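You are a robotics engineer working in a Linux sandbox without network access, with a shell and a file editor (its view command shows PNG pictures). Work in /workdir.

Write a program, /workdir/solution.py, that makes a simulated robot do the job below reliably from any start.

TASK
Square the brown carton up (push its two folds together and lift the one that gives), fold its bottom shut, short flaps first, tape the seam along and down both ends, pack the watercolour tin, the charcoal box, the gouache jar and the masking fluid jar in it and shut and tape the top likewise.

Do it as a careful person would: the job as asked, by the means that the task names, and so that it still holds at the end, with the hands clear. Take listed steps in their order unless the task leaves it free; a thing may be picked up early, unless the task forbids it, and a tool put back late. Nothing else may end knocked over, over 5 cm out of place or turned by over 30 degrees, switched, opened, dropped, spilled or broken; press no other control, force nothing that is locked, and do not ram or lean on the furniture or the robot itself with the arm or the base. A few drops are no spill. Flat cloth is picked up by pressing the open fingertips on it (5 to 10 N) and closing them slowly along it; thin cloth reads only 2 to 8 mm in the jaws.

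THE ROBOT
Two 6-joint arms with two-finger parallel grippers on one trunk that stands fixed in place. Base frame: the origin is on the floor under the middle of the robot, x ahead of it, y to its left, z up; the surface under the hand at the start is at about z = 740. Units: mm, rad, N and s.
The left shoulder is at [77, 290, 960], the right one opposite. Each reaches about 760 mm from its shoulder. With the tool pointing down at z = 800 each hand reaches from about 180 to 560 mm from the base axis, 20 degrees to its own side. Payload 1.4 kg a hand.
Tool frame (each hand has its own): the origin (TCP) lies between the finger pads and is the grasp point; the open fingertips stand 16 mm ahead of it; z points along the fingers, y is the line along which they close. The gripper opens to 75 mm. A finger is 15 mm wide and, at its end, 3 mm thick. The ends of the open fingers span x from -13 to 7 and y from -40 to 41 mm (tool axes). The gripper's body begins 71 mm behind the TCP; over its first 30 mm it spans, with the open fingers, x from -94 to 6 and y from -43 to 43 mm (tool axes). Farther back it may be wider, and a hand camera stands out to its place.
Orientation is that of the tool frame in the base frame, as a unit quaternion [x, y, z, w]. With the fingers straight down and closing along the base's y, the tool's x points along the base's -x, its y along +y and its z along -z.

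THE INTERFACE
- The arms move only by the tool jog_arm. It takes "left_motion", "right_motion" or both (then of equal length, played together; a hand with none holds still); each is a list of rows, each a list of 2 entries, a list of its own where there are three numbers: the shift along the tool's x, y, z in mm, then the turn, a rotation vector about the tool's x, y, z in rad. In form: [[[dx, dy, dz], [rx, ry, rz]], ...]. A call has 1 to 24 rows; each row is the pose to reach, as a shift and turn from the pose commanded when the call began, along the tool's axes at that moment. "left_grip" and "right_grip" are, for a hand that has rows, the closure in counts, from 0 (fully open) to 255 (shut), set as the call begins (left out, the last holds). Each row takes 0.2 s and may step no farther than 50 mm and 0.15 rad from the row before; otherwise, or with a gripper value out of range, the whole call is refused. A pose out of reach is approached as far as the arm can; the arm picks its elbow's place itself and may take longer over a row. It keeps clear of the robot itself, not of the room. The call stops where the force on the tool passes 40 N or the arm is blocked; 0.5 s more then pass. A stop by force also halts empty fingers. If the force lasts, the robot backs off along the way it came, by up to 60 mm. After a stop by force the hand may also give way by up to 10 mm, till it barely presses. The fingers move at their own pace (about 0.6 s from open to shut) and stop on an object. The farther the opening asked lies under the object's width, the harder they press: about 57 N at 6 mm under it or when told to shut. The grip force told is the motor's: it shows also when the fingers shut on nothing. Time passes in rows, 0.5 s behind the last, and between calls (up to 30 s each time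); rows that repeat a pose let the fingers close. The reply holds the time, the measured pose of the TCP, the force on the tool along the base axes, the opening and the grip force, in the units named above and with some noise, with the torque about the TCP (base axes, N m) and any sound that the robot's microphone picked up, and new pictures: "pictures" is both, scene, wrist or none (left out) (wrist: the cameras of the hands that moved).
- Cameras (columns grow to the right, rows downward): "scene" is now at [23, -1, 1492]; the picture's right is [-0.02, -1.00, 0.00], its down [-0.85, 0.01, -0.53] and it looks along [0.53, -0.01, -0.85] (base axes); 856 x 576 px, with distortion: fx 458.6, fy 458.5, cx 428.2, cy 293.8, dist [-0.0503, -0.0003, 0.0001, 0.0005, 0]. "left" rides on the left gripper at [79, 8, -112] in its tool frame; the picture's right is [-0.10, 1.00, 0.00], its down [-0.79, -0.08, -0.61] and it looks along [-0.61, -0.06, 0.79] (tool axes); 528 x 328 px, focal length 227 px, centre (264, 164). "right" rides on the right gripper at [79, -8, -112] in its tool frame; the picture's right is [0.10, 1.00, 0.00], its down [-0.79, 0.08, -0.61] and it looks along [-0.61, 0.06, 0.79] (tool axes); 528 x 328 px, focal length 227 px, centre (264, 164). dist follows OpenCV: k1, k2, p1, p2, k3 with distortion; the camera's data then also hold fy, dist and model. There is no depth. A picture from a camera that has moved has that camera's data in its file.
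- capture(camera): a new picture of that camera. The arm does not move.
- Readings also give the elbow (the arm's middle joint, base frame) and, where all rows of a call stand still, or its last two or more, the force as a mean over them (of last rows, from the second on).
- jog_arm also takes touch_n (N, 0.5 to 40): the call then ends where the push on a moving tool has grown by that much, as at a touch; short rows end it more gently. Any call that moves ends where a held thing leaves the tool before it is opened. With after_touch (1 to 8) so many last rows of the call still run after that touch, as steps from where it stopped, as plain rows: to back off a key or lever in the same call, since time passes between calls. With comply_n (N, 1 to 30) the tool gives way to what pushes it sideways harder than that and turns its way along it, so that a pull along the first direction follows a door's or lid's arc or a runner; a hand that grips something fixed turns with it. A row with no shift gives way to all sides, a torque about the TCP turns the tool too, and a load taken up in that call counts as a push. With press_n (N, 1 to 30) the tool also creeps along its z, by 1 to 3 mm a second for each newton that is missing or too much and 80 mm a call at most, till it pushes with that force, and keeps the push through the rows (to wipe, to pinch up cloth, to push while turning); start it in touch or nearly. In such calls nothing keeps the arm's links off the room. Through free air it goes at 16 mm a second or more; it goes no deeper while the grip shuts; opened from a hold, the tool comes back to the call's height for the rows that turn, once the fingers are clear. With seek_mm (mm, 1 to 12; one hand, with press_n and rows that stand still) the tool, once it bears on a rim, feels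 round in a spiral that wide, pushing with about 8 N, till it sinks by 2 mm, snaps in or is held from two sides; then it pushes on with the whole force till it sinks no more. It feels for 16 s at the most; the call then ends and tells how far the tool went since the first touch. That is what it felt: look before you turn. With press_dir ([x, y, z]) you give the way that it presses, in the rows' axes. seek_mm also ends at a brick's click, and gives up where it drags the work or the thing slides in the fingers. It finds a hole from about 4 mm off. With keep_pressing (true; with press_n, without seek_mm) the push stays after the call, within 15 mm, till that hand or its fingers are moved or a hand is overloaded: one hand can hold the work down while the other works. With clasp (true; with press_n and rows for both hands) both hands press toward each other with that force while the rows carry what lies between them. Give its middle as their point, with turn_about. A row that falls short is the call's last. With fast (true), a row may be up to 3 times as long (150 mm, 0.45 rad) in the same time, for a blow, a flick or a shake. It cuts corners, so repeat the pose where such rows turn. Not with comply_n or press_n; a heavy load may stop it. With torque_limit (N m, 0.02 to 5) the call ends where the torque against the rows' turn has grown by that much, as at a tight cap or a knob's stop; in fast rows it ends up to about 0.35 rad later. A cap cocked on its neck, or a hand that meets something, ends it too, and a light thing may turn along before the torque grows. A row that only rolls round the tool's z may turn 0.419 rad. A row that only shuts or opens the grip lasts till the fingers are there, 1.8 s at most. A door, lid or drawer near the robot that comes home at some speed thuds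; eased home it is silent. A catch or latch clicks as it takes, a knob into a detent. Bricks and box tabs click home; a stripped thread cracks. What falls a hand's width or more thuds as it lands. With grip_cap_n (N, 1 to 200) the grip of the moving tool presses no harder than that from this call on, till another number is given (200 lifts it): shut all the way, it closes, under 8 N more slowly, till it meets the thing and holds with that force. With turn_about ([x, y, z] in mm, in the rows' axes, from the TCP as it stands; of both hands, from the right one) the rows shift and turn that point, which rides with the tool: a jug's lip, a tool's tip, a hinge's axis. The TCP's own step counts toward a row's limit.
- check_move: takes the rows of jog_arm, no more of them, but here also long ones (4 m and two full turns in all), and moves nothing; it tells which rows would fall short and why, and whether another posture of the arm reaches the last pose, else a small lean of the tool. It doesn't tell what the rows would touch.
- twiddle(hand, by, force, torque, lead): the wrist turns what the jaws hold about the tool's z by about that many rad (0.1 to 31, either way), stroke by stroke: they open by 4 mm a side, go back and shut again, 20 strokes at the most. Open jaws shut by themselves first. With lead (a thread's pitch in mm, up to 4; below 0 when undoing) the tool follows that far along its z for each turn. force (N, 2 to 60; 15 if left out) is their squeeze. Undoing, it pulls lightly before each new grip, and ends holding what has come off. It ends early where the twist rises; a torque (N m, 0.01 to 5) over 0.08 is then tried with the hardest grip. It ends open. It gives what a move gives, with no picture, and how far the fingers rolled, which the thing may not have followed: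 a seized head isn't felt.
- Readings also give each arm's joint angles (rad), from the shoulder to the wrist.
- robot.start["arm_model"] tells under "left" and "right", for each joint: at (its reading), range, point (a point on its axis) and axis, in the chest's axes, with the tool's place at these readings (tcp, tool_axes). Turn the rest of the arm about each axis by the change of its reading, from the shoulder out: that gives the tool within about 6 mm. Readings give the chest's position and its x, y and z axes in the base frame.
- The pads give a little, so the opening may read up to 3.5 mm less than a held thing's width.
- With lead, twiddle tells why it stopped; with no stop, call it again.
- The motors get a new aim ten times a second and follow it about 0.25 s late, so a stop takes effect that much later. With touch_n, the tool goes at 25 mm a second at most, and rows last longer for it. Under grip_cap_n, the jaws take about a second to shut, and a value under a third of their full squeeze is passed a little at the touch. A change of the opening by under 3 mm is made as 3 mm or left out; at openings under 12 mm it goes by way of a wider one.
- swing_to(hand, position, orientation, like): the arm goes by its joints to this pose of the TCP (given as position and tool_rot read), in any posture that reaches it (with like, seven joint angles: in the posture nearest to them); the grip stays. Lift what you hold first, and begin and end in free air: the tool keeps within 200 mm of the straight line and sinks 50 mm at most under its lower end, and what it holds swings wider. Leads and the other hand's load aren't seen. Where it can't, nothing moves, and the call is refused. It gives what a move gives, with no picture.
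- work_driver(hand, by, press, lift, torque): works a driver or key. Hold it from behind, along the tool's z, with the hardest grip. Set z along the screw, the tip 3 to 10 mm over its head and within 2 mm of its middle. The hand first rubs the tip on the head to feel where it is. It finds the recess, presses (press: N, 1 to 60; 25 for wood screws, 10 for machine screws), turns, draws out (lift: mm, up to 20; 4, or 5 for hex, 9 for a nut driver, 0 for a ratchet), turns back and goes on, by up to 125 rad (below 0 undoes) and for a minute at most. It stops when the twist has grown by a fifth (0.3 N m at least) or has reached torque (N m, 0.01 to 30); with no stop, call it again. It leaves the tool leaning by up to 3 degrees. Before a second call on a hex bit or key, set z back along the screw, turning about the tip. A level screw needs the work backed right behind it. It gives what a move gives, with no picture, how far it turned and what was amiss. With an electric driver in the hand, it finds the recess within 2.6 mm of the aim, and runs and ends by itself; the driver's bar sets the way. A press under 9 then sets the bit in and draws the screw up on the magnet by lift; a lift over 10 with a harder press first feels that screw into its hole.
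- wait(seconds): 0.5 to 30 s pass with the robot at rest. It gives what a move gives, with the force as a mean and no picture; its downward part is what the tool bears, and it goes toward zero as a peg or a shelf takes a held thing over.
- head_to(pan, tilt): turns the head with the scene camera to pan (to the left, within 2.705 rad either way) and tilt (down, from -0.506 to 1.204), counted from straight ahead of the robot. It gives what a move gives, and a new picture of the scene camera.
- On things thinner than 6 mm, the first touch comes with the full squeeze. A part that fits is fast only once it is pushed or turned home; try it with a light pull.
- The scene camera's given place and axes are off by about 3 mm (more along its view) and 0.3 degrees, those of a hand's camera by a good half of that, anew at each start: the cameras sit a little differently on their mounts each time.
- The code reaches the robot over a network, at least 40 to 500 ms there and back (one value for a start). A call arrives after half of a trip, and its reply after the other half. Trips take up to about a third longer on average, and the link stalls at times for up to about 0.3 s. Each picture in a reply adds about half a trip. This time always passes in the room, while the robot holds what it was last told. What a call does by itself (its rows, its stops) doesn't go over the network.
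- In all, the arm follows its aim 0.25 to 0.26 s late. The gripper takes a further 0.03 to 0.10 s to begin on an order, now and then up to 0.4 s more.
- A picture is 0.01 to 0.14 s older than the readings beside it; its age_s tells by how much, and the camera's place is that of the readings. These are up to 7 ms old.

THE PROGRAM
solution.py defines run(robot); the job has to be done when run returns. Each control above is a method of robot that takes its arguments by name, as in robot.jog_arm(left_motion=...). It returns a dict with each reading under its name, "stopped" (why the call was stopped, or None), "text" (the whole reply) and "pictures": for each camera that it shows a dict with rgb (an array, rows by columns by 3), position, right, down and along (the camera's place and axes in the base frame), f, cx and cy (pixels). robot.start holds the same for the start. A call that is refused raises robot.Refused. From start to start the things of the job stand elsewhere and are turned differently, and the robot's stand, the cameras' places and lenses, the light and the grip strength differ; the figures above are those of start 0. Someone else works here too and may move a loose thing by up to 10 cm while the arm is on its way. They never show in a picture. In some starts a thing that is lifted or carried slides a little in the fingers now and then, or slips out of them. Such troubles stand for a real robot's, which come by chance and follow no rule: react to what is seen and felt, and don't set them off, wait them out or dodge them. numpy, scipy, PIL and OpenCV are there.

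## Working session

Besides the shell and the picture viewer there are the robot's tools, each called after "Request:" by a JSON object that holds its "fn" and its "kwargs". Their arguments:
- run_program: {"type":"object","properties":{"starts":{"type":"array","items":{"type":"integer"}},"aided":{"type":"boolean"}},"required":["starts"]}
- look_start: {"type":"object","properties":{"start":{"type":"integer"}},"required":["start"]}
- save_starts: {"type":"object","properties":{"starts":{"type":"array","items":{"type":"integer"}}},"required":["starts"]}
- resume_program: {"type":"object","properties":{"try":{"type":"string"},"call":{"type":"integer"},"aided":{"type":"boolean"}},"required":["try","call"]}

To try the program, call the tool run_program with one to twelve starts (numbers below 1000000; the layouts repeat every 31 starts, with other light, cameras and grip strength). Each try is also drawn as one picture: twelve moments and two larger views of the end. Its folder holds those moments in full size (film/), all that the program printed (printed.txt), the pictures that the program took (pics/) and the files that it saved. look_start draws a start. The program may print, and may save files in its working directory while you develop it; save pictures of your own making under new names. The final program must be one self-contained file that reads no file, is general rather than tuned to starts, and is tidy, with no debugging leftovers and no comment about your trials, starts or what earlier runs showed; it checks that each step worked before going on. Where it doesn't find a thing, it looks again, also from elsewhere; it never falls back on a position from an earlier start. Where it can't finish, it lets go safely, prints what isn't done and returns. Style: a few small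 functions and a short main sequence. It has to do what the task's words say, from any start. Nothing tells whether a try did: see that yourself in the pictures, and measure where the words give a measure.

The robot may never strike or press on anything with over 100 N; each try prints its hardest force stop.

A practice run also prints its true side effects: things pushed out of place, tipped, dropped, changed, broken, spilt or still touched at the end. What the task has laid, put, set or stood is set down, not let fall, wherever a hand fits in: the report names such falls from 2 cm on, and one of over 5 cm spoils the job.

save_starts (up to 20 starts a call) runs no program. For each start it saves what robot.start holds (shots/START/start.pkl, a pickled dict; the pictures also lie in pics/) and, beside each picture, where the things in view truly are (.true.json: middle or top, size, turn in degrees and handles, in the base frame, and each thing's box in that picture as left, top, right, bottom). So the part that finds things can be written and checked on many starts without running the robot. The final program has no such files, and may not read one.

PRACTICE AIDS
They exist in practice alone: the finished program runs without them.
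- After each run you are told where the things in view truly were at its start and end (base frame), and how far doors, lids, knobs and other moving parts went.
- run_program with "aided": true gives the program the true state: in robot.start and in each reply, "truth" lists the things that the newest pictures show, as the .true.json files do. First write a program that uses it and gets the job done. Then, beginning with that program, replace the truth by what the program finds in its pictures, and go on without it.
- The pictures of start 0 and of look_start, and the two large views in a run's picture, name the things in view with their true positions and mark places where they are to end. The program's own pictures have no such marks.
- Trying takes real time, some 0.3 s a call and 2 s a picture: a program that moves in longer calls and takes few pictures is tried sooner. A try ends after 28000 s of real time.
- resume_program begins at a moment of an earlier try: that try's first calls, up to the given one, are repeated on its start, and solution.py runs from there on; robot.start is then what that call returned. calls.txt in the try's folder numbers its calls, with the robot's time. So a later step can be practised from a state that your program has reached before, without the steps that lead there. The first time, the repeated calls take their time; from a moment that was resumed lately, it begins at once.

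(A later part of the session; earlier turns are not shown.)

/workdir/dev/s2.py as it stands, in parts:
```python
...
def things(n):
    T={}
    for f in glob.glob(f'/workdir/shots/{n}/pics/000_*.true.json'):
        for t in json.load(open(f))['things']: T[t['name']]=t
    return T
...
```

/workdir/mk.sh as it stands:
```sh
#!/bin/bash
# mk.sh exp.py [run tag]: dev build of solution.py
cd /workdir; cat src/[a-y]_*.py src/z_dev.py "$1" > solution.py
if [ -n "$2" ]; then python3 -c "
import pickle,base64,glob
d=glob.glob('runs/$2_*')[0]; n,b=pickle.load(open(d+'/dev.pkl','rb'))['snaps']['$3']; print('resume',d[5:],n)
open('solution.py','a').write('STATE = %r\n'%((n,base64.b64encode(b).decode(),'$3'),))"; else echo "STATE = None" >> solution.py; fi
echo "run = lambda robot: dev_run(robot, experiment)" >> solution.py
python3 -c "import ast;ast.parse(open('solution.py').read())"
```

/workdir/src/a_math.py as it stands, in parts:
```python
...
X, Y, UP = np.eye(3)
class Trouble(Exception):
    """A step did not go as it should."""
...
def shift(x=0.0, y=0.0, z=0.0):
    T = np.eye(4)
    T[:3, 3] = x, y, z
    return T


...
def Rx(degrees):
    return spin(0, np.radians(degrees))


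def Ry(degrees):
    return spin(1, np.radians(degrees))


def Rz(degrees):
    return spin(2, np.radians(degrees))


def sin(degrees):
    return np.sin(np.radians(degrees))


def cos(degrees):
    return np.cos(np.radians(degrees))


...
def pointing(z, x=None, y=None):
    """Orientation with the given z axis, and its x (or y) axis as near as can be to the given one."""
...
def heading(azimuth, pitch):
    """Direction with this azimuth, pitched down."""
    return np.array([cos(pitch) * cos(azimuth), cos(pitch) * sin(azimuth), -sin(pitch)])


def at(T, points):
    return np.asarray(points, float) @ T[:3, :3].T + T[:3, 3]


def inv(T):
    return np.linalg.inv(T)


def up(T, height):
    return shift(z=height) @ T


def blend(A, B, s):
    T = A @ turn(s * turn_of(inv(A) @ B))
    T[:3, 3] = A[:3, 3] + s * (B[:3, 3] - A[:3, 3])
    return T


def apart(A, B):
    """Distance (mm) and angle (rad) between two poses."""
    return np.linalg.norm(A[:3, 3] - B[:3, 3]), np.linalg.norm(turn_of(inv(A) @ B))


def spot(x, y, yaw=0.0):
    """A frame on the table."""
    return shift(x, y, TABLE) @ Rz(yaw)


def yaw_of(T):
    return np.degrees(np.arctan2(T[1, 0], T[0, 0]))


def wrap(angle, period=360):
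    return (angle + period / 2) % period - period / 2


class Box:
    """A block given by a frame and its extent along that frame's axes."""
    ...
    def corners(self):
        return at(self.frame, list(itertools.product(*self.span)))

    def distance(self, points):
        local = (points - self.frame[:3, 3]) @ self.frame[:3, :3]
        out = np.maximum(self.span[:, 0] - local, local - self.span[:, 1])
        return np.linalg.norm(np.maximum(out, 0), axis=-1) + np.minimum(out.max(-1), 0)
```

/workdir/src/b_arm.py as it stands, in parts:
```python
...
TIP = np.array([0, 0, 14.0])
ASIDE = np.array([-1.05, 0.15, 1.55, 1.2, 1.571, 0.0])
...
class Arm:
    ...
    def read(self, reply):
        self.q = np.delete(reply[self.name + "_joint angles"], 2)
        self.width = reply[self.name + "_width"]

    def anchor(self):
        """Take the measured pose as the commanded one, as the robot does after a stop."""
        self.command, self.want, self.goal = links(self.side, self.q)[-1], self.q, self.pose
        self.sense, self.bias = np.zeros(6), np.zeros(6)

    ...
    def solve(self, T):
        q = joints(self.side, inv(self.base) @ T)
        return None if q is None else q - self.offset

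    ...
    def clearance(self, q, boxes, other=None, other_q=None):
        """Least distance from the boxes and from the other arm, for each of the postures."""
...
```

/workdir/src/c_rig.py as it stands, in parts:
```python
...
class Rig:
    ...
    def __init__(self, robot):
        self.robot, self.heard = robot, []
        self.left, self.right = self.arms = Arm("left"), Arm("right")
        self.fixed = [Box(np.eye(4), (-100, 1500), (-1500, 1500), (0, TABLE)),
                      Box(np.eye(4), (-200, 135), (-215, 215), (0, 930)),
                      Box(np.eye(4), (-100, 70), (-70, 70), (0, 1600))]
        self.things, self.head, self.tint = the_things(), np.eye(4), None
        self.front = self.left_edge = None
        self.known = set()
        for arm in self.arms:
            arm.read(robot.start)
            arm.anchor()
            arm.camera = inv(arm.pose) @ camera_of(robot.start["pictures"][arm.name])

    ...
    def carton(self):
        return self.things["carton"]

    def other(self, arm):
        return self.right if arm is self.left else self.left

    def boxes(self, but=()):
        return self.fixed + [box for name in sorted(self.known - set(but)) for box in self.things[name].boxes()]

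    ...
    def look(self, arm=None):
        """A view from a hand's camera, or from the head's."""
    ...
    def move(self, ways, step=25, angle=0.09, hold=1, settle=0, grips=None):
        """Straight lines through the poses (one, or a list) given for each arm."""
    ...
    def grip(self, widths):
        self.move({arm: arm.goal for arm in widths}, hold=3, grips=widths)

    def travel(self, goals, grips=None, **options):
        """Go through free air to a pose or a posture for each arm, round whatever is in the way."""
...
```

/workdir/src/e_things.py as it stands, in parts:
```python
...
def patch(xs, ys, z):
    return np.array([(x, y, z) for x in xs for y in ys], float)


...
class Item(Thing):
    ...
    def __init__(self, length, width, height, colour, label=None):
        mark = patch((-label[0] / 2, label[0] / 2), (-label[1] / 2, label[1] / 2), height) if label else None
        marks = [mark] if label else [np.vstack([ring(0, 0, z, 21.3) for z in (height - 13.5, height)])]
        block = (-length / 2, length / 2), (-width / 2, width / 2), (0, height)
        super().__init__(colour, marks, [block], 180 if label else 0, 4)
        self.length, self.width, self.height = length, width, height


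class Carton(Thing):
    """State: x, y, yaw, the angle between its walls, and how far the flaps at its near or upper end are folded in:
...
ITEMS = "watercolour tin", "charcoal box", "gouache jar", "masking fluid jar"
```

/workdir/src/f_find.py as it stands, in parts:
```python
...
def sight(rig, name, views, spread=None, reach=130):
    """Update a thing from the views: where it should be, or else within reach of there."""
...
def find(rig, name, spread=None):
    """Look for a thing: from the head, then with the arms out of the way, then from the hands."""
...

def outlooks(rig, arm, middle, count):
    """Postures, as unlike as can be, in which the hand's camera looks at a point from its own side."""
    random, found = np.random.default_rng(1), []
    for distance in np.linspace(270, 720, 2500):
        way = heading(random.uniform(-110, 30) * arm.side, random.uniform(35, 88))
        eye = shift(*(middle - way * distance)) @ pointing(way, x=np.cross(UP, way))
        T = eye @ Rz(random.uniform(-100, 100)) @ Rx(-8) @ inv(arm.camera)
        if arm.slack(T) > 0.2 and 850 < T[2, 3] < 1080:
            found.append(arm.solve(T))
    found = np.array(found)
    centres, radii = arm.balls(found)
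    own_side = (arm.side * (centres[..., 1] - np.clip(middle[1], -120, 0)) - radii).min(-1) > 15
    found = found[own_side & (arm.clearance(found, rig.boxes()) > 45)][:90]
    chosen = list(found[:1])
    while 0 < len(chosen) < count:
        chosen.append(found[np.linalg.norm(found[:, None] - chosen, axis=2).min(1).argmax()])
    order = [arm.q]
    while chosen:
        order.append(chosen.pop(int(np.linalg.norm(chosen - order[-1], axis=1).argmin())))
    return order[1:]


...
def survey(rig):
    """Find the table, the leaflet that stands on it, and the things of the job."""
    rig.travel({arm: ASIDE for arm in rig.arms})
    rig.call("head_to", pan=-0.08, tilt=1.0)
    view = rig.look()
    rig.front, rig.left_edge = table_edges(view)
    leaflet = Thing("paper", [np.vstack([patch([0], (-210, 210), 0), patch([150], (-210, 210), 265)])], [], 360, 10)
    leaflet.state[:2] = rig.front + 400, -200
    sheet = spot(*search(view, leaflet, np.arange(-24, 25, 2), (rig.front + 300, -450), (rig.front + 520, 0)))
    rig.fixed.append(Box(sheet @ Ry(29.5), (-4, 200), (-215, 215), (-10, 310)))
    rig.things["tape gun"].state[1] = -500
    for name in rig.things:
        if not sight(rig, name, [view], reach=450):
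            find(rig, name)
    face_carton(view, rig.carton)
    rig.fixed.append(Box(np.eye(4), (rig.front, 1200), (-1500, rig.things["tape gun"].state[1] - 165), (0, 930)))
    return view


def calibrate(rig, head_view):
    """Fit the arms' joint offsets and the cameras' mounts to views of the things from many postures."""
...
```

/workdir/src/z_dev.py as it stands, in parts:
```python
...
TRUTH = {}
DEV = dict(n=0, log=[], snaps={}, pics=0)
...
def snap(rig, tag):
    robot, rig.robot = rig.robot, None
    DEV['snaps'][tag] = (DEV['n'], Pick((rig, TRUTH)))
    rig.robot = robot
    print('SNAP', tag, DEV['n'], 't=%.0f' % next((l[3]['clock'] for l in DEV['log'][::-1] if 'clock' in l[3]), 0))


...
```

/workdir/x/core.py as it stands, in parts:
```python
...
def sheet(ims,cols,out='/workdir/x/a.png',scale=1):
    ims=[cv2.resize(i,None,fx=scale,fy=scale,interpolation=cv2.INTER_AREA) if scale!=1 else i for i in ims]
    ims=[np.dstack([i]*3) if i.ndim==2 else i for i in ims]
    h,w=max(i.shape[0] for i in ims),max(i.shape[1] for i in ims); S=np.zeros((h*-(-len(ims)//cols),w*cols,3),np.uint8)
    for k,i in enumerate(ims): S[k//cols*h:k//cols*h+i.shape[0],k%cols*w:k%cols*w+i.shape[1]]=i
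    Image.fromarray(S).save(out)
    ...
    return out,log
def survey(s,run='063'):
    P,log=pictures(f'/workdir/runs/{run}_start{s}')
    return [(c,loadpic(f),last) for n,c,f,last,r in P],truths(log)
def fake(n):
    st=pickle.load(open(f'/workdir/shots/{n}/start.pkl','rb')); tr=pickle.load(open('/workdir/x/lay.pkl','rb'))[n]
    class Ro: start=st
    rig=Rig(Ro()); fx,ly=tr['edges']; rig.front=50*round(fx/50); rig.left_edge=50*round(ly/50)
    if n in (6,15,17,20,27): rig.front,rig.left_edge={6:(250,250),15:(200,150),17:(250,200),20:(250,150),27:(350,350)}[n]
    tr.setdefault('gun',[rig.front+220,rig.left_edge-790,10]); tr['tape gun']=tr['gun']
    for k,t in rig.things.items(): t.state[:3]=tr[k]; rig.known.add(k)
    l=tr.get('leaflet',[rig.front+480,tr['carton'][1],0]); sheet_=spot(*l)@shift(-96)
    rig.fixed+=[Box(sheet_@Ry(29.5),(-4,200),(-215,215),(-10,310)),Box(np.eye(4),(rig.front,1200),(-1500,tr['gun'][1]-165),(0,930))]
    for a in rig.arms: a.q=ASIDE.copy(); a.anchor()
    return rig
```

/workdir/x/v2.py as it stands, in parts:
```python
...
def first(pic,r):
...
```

View /workdir/x/a.png

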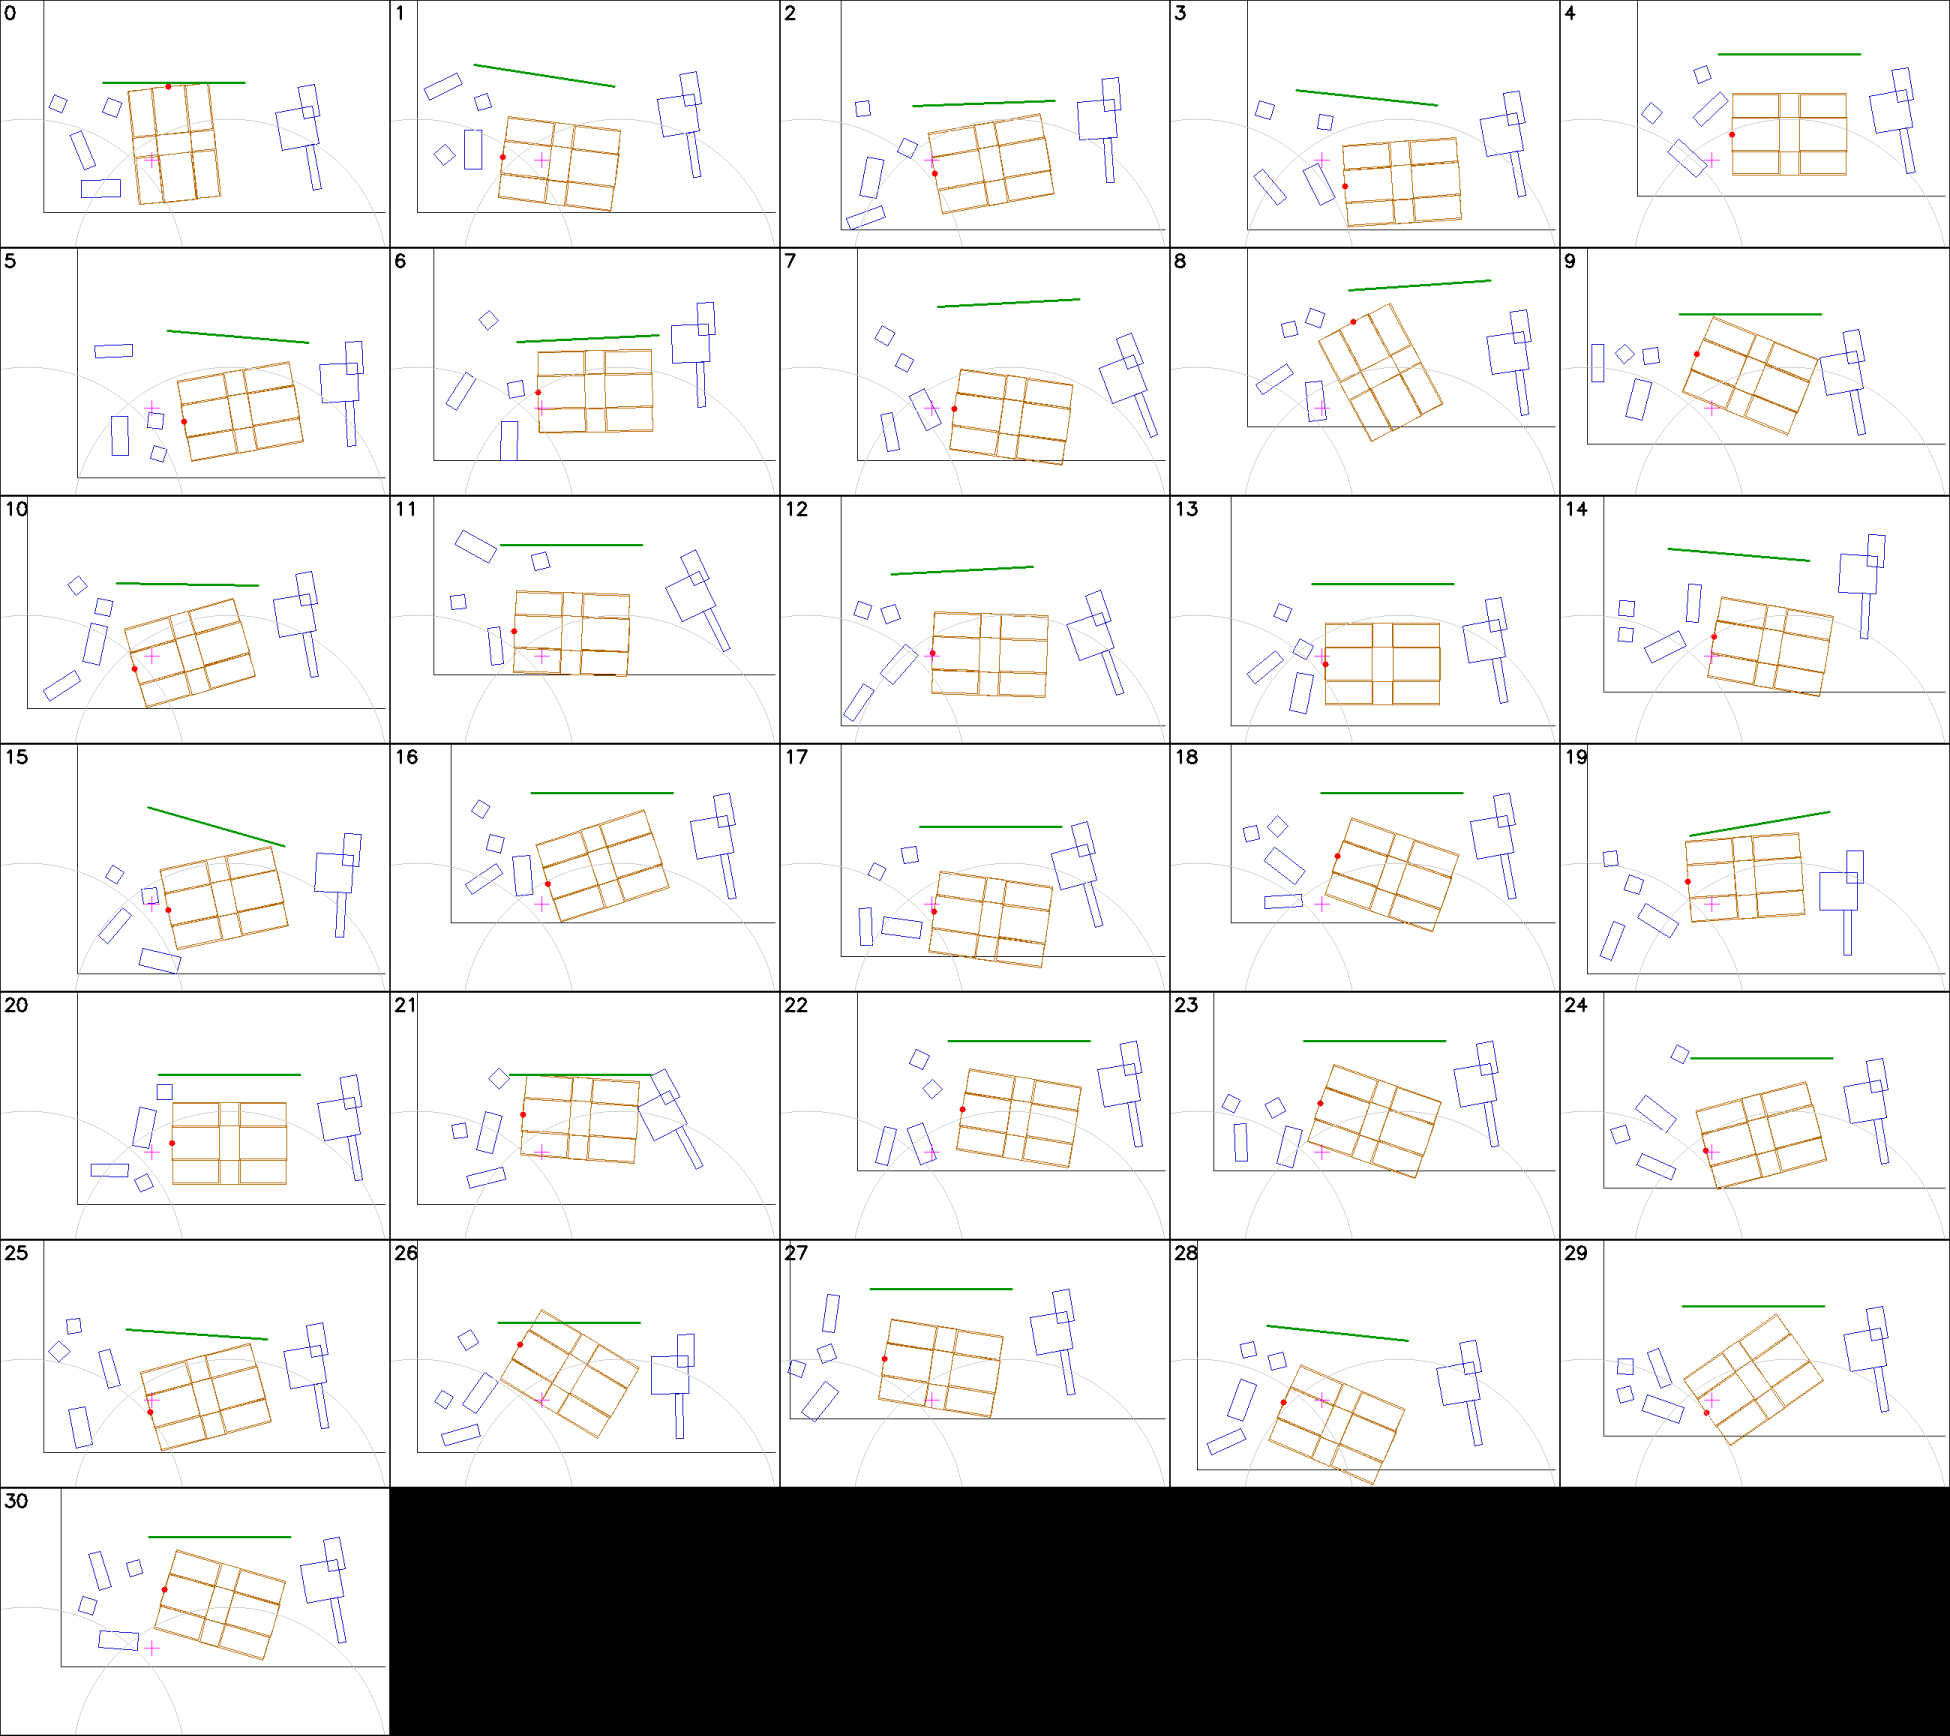

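```bash
cd /workdir; python3 - <<'E'
s=open('src/f_find.py').read()
s=s.replace('''def outlooks(rig''','''def approach(rig, name, choose, grips=None, spread=None):
    """Go to the poses that choose() gives first, and look from there; starts anew if the thing has moved."""
    thing = rig.things[name]
    for _ in range(4):
        before, choice = thing.frame, choose()
        rig.travel(choice[0], {arm: grips for arm in choice[0] if grips is not None}, hold=2)
        views = [rig.look(arm) for arm in choice[0]] + [rig.look()]
        if not sight(rig, name, views, spread, reach=0):
            find(rig, name, spread)
        if max(np.divide(apart(before, thing.frame), (12, 0.15))) < 1:
            return choice
    raise Trouble(f"the {name} doesn't stay where it is seen")


def outlooks(rig''')
s=s.replace('''    rig.fixed.append(Box(sheet @ Ry(29.5), (-4, 200), (-215, 215), (-10, 310)))
''','''    rig.fixed.append(Box(sheet @ Ry(29.5), (-4, 200), (-215, 215), (-10, 310)))
    rig.back = at(sheet, patch([0], (-210, 210), 0))[:, 0].min()
''')
s=s.replace('''    rig.fixed.append(Box(np.eye(4), (rig.front, 1200), (-1500, rig.things["tape gun"].state[1] - 165), (0, 930)))
''','''    rig.gun_home = rig.things["tape gun"].frame
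    rig.fixed.append(Box(np.eye(4), (rig.front, 1200), (-1500, rig.gun_home[1, 3] - 165), (0, 930)))
    rig.work = spot(max(405, rig.front + 70), np.clip(rig.gun_home[1, 3] + 420, -95, -40))
''')
open('src/f_find.py','w').write(s)
s=open('src/c_rig.py').read()
s=s.replace("self.front = self.left_edge = None","self.front = self.left_edge = self.back = self.work = self.gun_home = None")
open('src/c_rig.py','w').write(s)
s=open('src/e_things.py').read()
s=s.replace('''        self.length, self.width, self.height = length, width, height
''','''        self.length, self.width, self.height = length, width, height
        self.rim = patch(np.linspace(-length / 2, length / 2, 5), (-width / 2, width / 2), 5)
        self.bulk = [(x, 0, height / 2, 0.6 * width + 2) for x in np.unique(np.array([-1, 0, 1]) * (length - width) / 2)]
''')
open('src/e_things.py','w').write(s)
s=open('x/core.py').read()
s=s.replace("    for a in rig.arms: a.q=ASIDE.copy(); a.anchor()","""    for a in rig.arms: a.q=ASIDE.copy(); a.anchor()
    rig.back=at(sheet_,patch([0],(-210,210),0))[:,0].min(); rig.gun_home=rig.things['tape gun'].frame
    rig.work=spot(max(405,rig.front+70),np.clip(rig.gun_home[1,3]+420,-95,-40))""")
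s=s.replace("def survey(s,run","def survey_pics(s,run")
open('x/core.py','w').write(s)
E
cat > src/g_items.py <<'E'
# ---------------------------------------------------------------- picking and placing

def lowest(arm, T, width):
    """How far the fingertips, and how far the rest of the hand, reach below the TCP."""
    tips = Box(T, (-13, 7), (-width / 2 - 3, width / 2 + 3), (15, 16))
    rest = [Box(T, (-62, 7), (-width / 2 - 25, width / 2 + 25), (-71, -58)), Box(T, (-94, 6), (-43, 43), (-88, -71)),
            Box(T, (77, 103), (8 * arm.side - 13, 8 * arm.side + 13), (-133, -107))]
    return T[2, 3] - tips.corners()[:, 2].min(), T[2, 3] - min(box.corners()[:, 2].min() for box in rest)


def grasps(arm, item):
    """Ways to take an item, the plainest first: their cost, and the tool's pose in the item's frame as it shuts
    and once it has shut."""
    if item.period:
        choices = itertools.product((0, 180), (0, -20, 20, -38, 38), (0, -14, 14, -28, 28), (0, -12, 12))
    else:
        choices = itertools.product(range(0, 360, 15), [0], [0], (0, -12, 12))
    found = []
    for (azimuth, along, twist, tilt), pitch in itertools.product(choices, (-15, 0, 12, 24, 34, 42, 48, 52, 56, 60)):
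        held = Rz(azimuth) @ shift(along) @ Ry(-pitch) @ pointing(-UP, x=-X)
        turned = Rz(azimuth) @ shift(along) @ Rz(twist) @ Ry(-pitch) @ pointing(-UP, x=-X) @ Rx(tilt)
        tips, rest = lowest(arm, turned, 75)
        height = max(tips + 4, rest + 5, item.height - 14)
        if height - lowest(arm, turned, -item.width)[0] < item.height - 12:
            cost = abs(pitch) / 40 + abs(along) / 40 + abs(twist) / 12 + abs(tilt) / 10
            found.append((cost, up(turned, height), up(held, height)))
    return sorted(found, key=lambda way: way[0])


def hover(T, height=60):
    return up(T @ shift(z=-0.4 * height), 0.7 * height)


def room(rig, arm, T, name):
    """How far the open hand keeps from all but the named thing, at a pose and above it; negative if out of reach."""
    poses = T, hover(T)
    if min(map(arm.slack, poses)) < 0.07:
        return -99
    width, arm.width = arm.width, 75
    gap = arm.clearance(np.array([arm.solve(P) for P in poses]), rig.boxes(but=[name])[1:]).min()
    arm.width = width
    return gap


def free_places(rig, name, keep_off):
    """Places for an item that are clear of all else and of the given boxes, the near and roomy ones first."""
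    item = rig.things[name]
    places = np.mgrid[rig.front + 35:660:16, -120:rig.left_edge - 30:12, -90:91:22.5].reshape(3, -1).T
    rims = np.array([at(spot(x, y, item.state[2] + yaw), item.rim) for x, y, yaw in places])
    gaps = np.min([box.distance(rims).min(1) for box in rig.boxes(but=[name])[1:] + keep_off], 0)
    gaps = np.minimum(gaps, 10 + np.minimum(rims[..., 0] - rig.front, rig.left_edge - rims[..., 1]).min(1))
    cost = np.hypot(*(places[:, :2] - item.state[:2]).T) / 150 + np.abs(places[:, 2]) / 150 - np.minimum(gaps, 45) / 25
    return [(cost[i], spot(*places[i, :2], item.state[2] + places[i, 2])) for i in np.argsort(cost) if gaps[i] > 20]


def best_move(rig, name, places):
    """The hand, the grasp and the one of the places that make the plainest and roomiest move."""
    item, best = rig.things[name], (np.inf,)
    for arm in rig.arms:
        ways = [(cost - min(gap, 12) / 8, shut, held) for cost, shut, held in grasps(arm, item)
                if (gap := room(rig, arm, item.frame @ shut, name)) > -1]
        for cost, shut, held in sorted(ways, key=lambda way: way[0])[:40]:
            for price, place in places[:600]:
                if cost + price - 1.5 > best[0] - 0.1:
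                    break
                gap = room(rig, arm, place @ held, name)
                if gap > -1 and cost + price - min(gap, 12) / 8 < best[0]:
                    best = cost + price - min(gap, 12) / 8, arm, shut, held, place
    if len(best) == 1:
        raise Trouble(f"no hand can move the {name}")
    return best[1:]


def holds(arm, item):
    return abs(arm.width - item.width + 1) < 6


def pick(rig, arm, name, shut, held):
    """From above an item: go down, shut the fingers on it and lift it."""
    item = rig.things[name]
    T = item.frame @ shut
    rig.move({arm: hover(T, 30)}, settle=1)
    rig.move({arm: T}, step=12, settle=1)
    rig.grip({arm: 0})
    if not holds(arm, item):
        raise Trouble(f"the fingers missed the {name}")
    rig.known.discard(name)
    arm.load = [(*at(inv(held), ball[:3]), ball[3]) for ball in item.bulk]
    rig.move({arm: up(T, 30)}, step=15)


def put(rig, arm, name, held, place):
    """Carry the item to a place on the table and set it down."""
    item, T = rig.things[name], place @ held
    rig.travel({arm: up(T, 30)}, settle=1)
    if not holds(arm, item):
        raise Trouble(f"the {name} slipped out of the fingers")
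    rig.move({arm: up(T, -1.5)}, step=10, hold=2)
    rig.grip({arm: 75})
    arm.load, item.state = [], np.r_[place[:2, 3], yaw_of(place)]
    rig.move({arm: hover(T)})
    rig.known.add(name)


def move_item(rig, name, places):
    """Put an item in one of the places that places() lists."""
    def choose():
        arm, shut, held, place = best_move(rig, name, places())
        return {arm: hover(rig.things[name].frame @ shut), rig.other(arm): ASIDE}, arm, shut, held, place

    _, arm, shut, held, place = approach(rig, name, choose, 75)
    pick(rig, arm, name, shut, held)
    put(rig, arm, name, held, place)


def clear(rig, zone):
    """Move the items out of the zone, the one with the most room round it first."""
    def inside(name):
        return min(box.distance(at(rig.things[name].frame, rig.things[name].rim)).min() for box in zone) < 10

    for _ in range(8):
        names = [name for name in ITEMS if name in rig.known and inside(name)]
        if not names:
            return
        name = max(names, key=lambda n: rig.things[n].state[1])
        move_item(rig, name, lambda: free_places(rig, name, zone))
    raise Trouble("the items can't be cleared out of the way")
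E
python3 - <<'E'
s=open('/workdir/src/f_find.py').read()
s=s.replace("views = [rig.look(arm) for arm in choice[0]] + [rig.look()]","views = [rig.look(arm) for arm, goal in choice[0].items() if goal is not ASIDE] + [rig.look()]")
open('/workdir/src/f_find.py','w').write(s)
E
cat > src/h_square.py <<'E'
# ---------------------------------------------------------------- squaring the carton up

def flat_way(rig):
    """Where the flat carton is slid to, and the frames that it passes on its way."""
    now = rig.carton.frame
    depth = max(121 * cos(a) + 172 * abs(sin(a)) for a in np.linspace(0, wrap(yaw_of(now)), 7))
    middle = min(rig.work[0, 3], rig.back - depth - 20), rig.work[1, 3] - 70
    slid, turned = spot(*middle, yaw_of(now)), spot(*middle)
    return [blend(A, B, s) for A, B in ((now, slid), (slid, turned)) for s in np.linspace(0, 1, 6)]


def work_zone(rig):
    """The room that the standing carton takes as it is turned, and the fingers next to it."""
    return [Box(rig.work @ Rz(yaw), (-75, 75), (-105, 105), (0, 240)) for yaw in (-15, 0, 20, 40, 60, 80)]


def flat_zone(rig):
    way = flat_way(rig)
    return [Box(F, (-121, 121), (-172, 172), (0, 15)) for F in way] + [Box(way[-1], (-20, 20), (0, 205), (0, 99))]
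E
cat > x/t3.py <<'E'
from core import *
import time
ims=[]
for n in range(31):
    rig=fake(n); im=np.full((330,520,3),255,np.uint8); t0=time.time()
    P=lambda p: np.int32(np.stack([(380-np.array(p)[...,1])*.45,(880-np.array(p)[...,0])*.45],-1))
    cv2.polylines(im,[P([(rig.front,-760),(rig.front,rig.left_edge),(880,rig.left_edge)])],False,(0,0,0),1)
    zone=work_zone(rig)+flat_zone(rig)
    for b in zone: cv2.fillConvexPoly(im,cv2.convexHull(P(b.corners())),(230,230,200))
    for k,t in rig.things.items():
        for b in t.boxes(): cv2.polylines(im,[cv2.convexHull(P(b.corners()))],True,(180,100,0) if k=='carton' else (0,0,200),1)
    log=[]
    def move_item(rig,name,places):
        arm,shut,held,place=best_move(rig,name,places()); it=rig.things[name]; a=it.frame
        log.append((name[:5],arm.name[0],int(np.degrees(np.arccos(-shut[2,2]))),int(room(rig,arm,a@shut,name)),int(room(rig,arm,place@held,name))))
        it.state=np.r_[place[:2,3],yaw_of(place)]
        cv2.arrowedLine(im,tuple(P(a[:3,3])),tuple(P(place[:3,3])),(255,0,0))
        cv2.polylines(im,[cv2.convexHull(P(it.boxes()[0].corners()))],True,(255,0,0),1)
    import core; core.move_item=move_item
    try: clear(rig,zone)
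    except Trouble as e: log.append(e)
    print(n,log,'%.1f'%(time.time()-t0),flush=True)
    cv2.polylines(im,[P(at(rig.fixed[3].frame,[(0,-210,0),(0,210,0)]))],False,(0,150,0),2)
    cv2.putText(im,str(n),(5,25),0,.8,(0,0,0),2); cv2.rectangle(im,(0,0),(519,329),(0,0,0),1)
    ims.append(im[20:,:400])
sheet(ims,7,scale=.7)
E
cd x; rm -f a.png; timeout 570 python3 t3.py
```

```text
0 [('water', 'l', 0, 19, 17)] 2.2
1 [] 0.0
2 [('gouac', 'l', 0, 20, 31)] 1.3
3 [('water', 'l', 0, 29, 19), ('maski', 'l', 34, 43, 16)] 3.3
4 [('water', 'l', 0, 37, 49), ('charc', 'l', 34, 21, 12)] 3.6
5 [('water', 'l', 0, 13, 50), ('gouac', 'l', 0, 33, 59), ('maski', 'l', 0, 22, 21)] 5.2
6 [('water', 'l', 0, 39, 28), ('gouac', 'l', 0, 33, 11)] 3.8
7 [('charc', 'l', 0, 35, 59), ('maski', 'l', 14, 28, 24), ('water', 'r', 42, 20, 31)] 5.8
8 [('charc', 'l', 11, 45, 57), ('water', 'l', 34, 50, 13)] 3.5
9 [] 0.0
10 [] 0.0
11 [('charc', 'l', 0, 4, 31)] 1.9
12 [('water', 'l', 0, 45, 27)] 2.3
13 [('charc', 'l', 0, 29, 27), ('water', 'l', 0, 20, 14), ('gouac', 'l', 0, 28, 23)] 5.8
14 [('water', 'l', 0, 38, 27), ('charc', 'l', 34, 29, 21)] 3.6
15 [('maski', 'l', 0, 43, 69), ('charc', 'l', 0, 35, 81), ('gouac', 'r', 14, 11, 35), ('water', 'l', 42, 12, 33)] 7.9
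16 [('water', 'l', 11, 21, 14)] 1.8
17 [('water', 'l', 24, 45, 26), ('gouac', 'r', 34, 28, 15)] 3.3
18 [('charc', 'l', 11, 11, 60), ('water', 'l', 11, 10, 14)] 3.7
19 [('water', 'l', 0, 25, 22)] 2.4
20 [('charc', 'r', 0, 65, 56), ('maski', 'l', 0, 40, 37), ('water', 'l', 34, 31, 19), ('gouac', 'r', 24, 20, 26)] 6.2
21 [('charc', 'l', 0, 16, 48), ('water', 'l', 0, 8, 16)] 4.3
22 [('charc', 'l', 0, 19, 39), ('water', 'l', 24, 58, 45), ('maski', 'l', 42, 18, 14)] 4.7
23 [('water', 'l', 34, 15, 14)] 2.1
24 [] 0.0
25 [('charc', 'l', 11, 51, 31)] 1.9
26 [('water', 'l', 0, 48, 16)] 2.0
27 [] 0.0
28 [('gouac', 'l', 0, 37, 28)] 1.2
29 [('charc', 'l', 11, 12, 14), ('water', 'l', 0, 47, 32)] 4.1
30 [('water', 'l', 0, 61, 19)] 2.0
```

View /workdir/x/a.png

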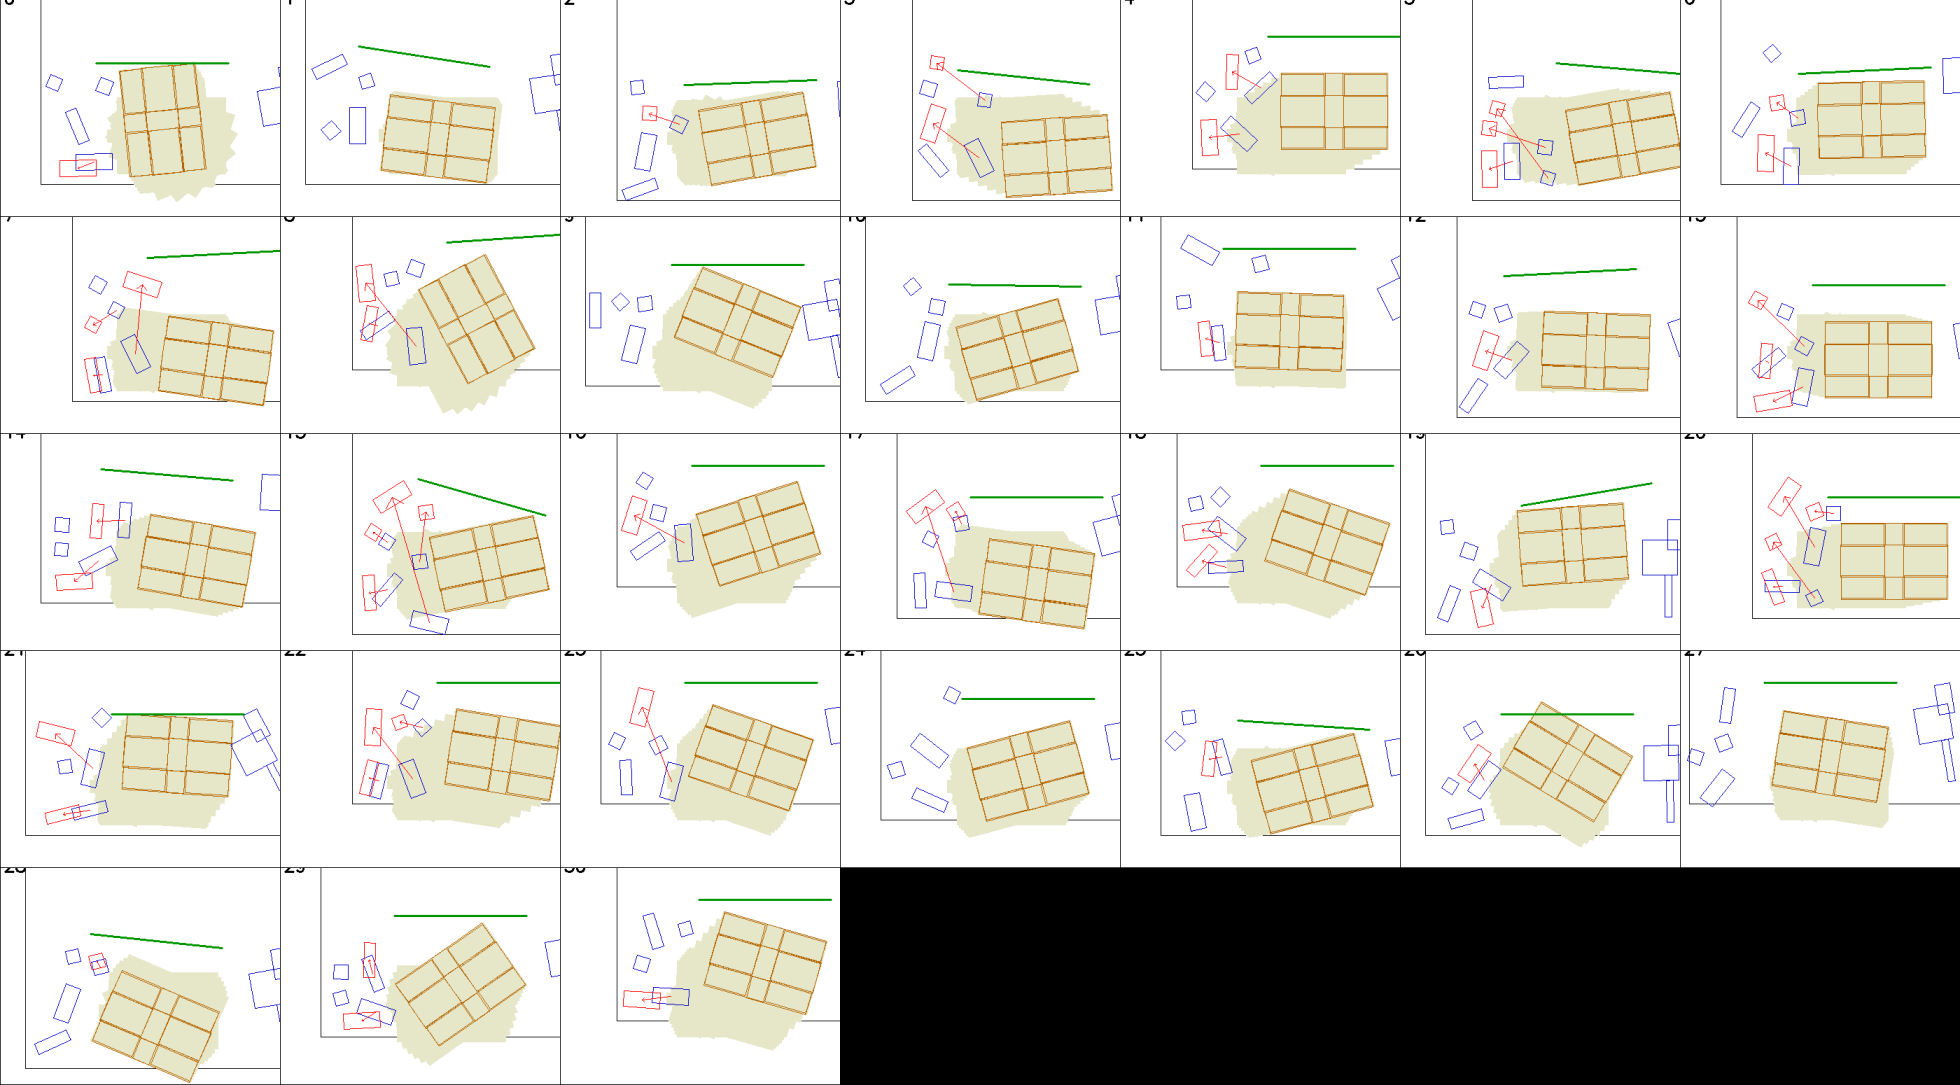

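```bash
cd /workdir; python3 - <<'E'
s=open('src/g_items.py').read()
s=s.replace("""    cost = np.hypot(*(places[:, :2] - item.state[:2]).T) / 150 + np.abs(places[:, 2]) / 150 - np.minimum(gaps, 45) / 25
""","""    cost = np.hypot(*(places[:, :2] - item.state[:2]).T) / 200 + np.abs(places[:, 2]) / 150
    cost += np.maximum(places[:, 0] - 520, 0) / 100 - np.minimum(gaps, 45) / 25
""")
s+='''

def pressing(rig, arm, name, point, frames):
    """The tool's pose, in a flat thing's frame, for open fingertips to rest on a point of it all along its way."""
    middle = at(frames[len(frames) // 2], point)
    outward = np.degrees(np.arctan2(middle[1] - 300 * arm.side, middle[0] - 60)) - yaw_of(frames[len(frames) // 2])
    for pitch, swerve in itertools.product((15, 25, 35, 43, 50, 56), (0, -20, 20, -40, 40)):
        T = shift(*point) @ Rz(outward + swerve) @ Ry(-pitch) @ pointing(-UP, x=-X) @ shift(-7, 0, -16)
        if all(room(rig, arm, F @ T, name) > 0 for F in frames):
            return T
    raise Trouble(f"the {arm.name} hand can't slide the {name}")


def drag(rig, name, poses, frames, force):
    """From above: press the fingertips on a flat thing and slide it through the frames."""
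    start = rig.things[name].frame
    rig.move({arm: up(start @ T, 3) for arm, T in poses.items()}, step=15)
    for arm in poses:
        arm.push = -force * UP, TIP
    rig.move({arm: start @ T for arm, T in poses.items()}, hold=2)
    rig.move({arm: [F @ T for F in frames] for arm, T in poses.items()}, step=14, angle=0.06, hold=2)
    for arm in poses:
        arm.push = None
    rig.move({arm: hover(frames[-1] @ T) for arm, T in poses.items()})
'''
open('src/g_items.py','w').write(s)
s=open('src/z_dev.py').read()
s+='''

def true_states():
    T, o = TRUTH, {}
    if 'inside' in T:
        t = T['inside']; m = np.array([*t['top'][:2], 0.]) + 45 * heading(t['yaw'] + 90, 0) + 70 * heading(t['yaw'], 0)
        o['carton'] = [m[0], m[1], wrap(t['yaw'] + 90)]
    for k, n, d in (('tape gun', 'red tape gun', 0),) + tuple((n, n, 90) for n in ITEMS):
        if n in T: o[k] = [*T[n]['centre'][:2], T[n]['yaw'] + d]
    return o


def errors(rig, tag='', names=None):
    t = true_states()
    print(tag, 'ERRS', ' '.join('%s %s' % (k[:4], ','.join('%.0f' % v for v in [*(rig.things[k].state[:2] - t[k][:2]), wrap(rig.things[k].state[2] - t[k][2], rig.things[k].period or 1e-3)])) for k in t if not names or k in names))


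def flaps(tag=''):
    T = TRUTH
    print(tag, '#%d' % DEV['n'], ' '.join(''.join(w[0] if w != 'bottom' else '_' for w in k.split()) + ':%d' % t['now'] for k, t in sorted(T.items()) if 'now' in t and abs(t['now']) > 3 and k not in ('back wall', 'right wall')), T.get('inside', {}).get('top'), T.get('inside', {}).get('yaw'), 'tilt', T.get('brown carton', {}).get('tilt'))
'''
open('src/z_dev.py','w').write(s)
E
cat > x/x2.py <<'E'
def experiment(rig):
    view = survey(rig); errors(rig, 'survey')
    calibrate(rig, view); errors(rig, 'calib'); snap(rig, 'cal')
    clear(rig, work_zone(rig) + flat_zone(rig))
    rig.travel({a: ASIDE for a in rig.arms}); rig.look(); errors(rig, 'cleared'); snap(rig, 'clear')
    for k in range(3):
        find(rig, 'carton'); errors(rig, 'c', ['carton'])
        way = flat_way(rig); now = way[0]
        if k == 0:
            frames = way[:6]; pts = {rig.right: (0, 0, 11)}
        elif k == 1:
            frames = [now @ Rz(a * -np.sign(yaw_of(now))) for a in (0, 10, 20)]; pts = {rig.right: (0, 0, 11)}
        else:
            d = np.clip(-yaw_of(now), -40, 40); d = d if abs(d) > 15 else 15 * np.sign(d)
            frames = [shift(*(way[-1][:3, 3] - now[:3, 3]) * s) @ now @ Rz(d * s) for s in np.linspace(0, 1, 4)]
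            pts = {a: (*(inv(now @ Rz(d / 2))[:2, :2] @ [-10, 95 * a.side]), 11) for a in rig.arms}
        poses = {a: pressing(rig, a, 'carton', p, frames) for a, p in pts.items()}
        rig.travel({a: hover(now @ T) for a, T in poses.items()}, {a: 75 for a in poses})
        drag(rig, 'carton', poses, frames, 6)
        rig.travel({a: ASIDE for a in poses}); rig.look()
        print(k, 'from', np.r_[now[:2, 3], yaw_of(now)], 'to', np.r_[frames[-1][:2, 3], yaw_of(frames[-1])], 'got', np.array(true_states()['carton']), 'pitch', [int(np.degrees(np.arccos(-T[2, 2]))) for T in poses.values()])
        rig.carton.state[:3] = true_states()['carton']
    snap(rig, 'end')
E
./mk.sh x/x2.py
```

```text
(no output)
```

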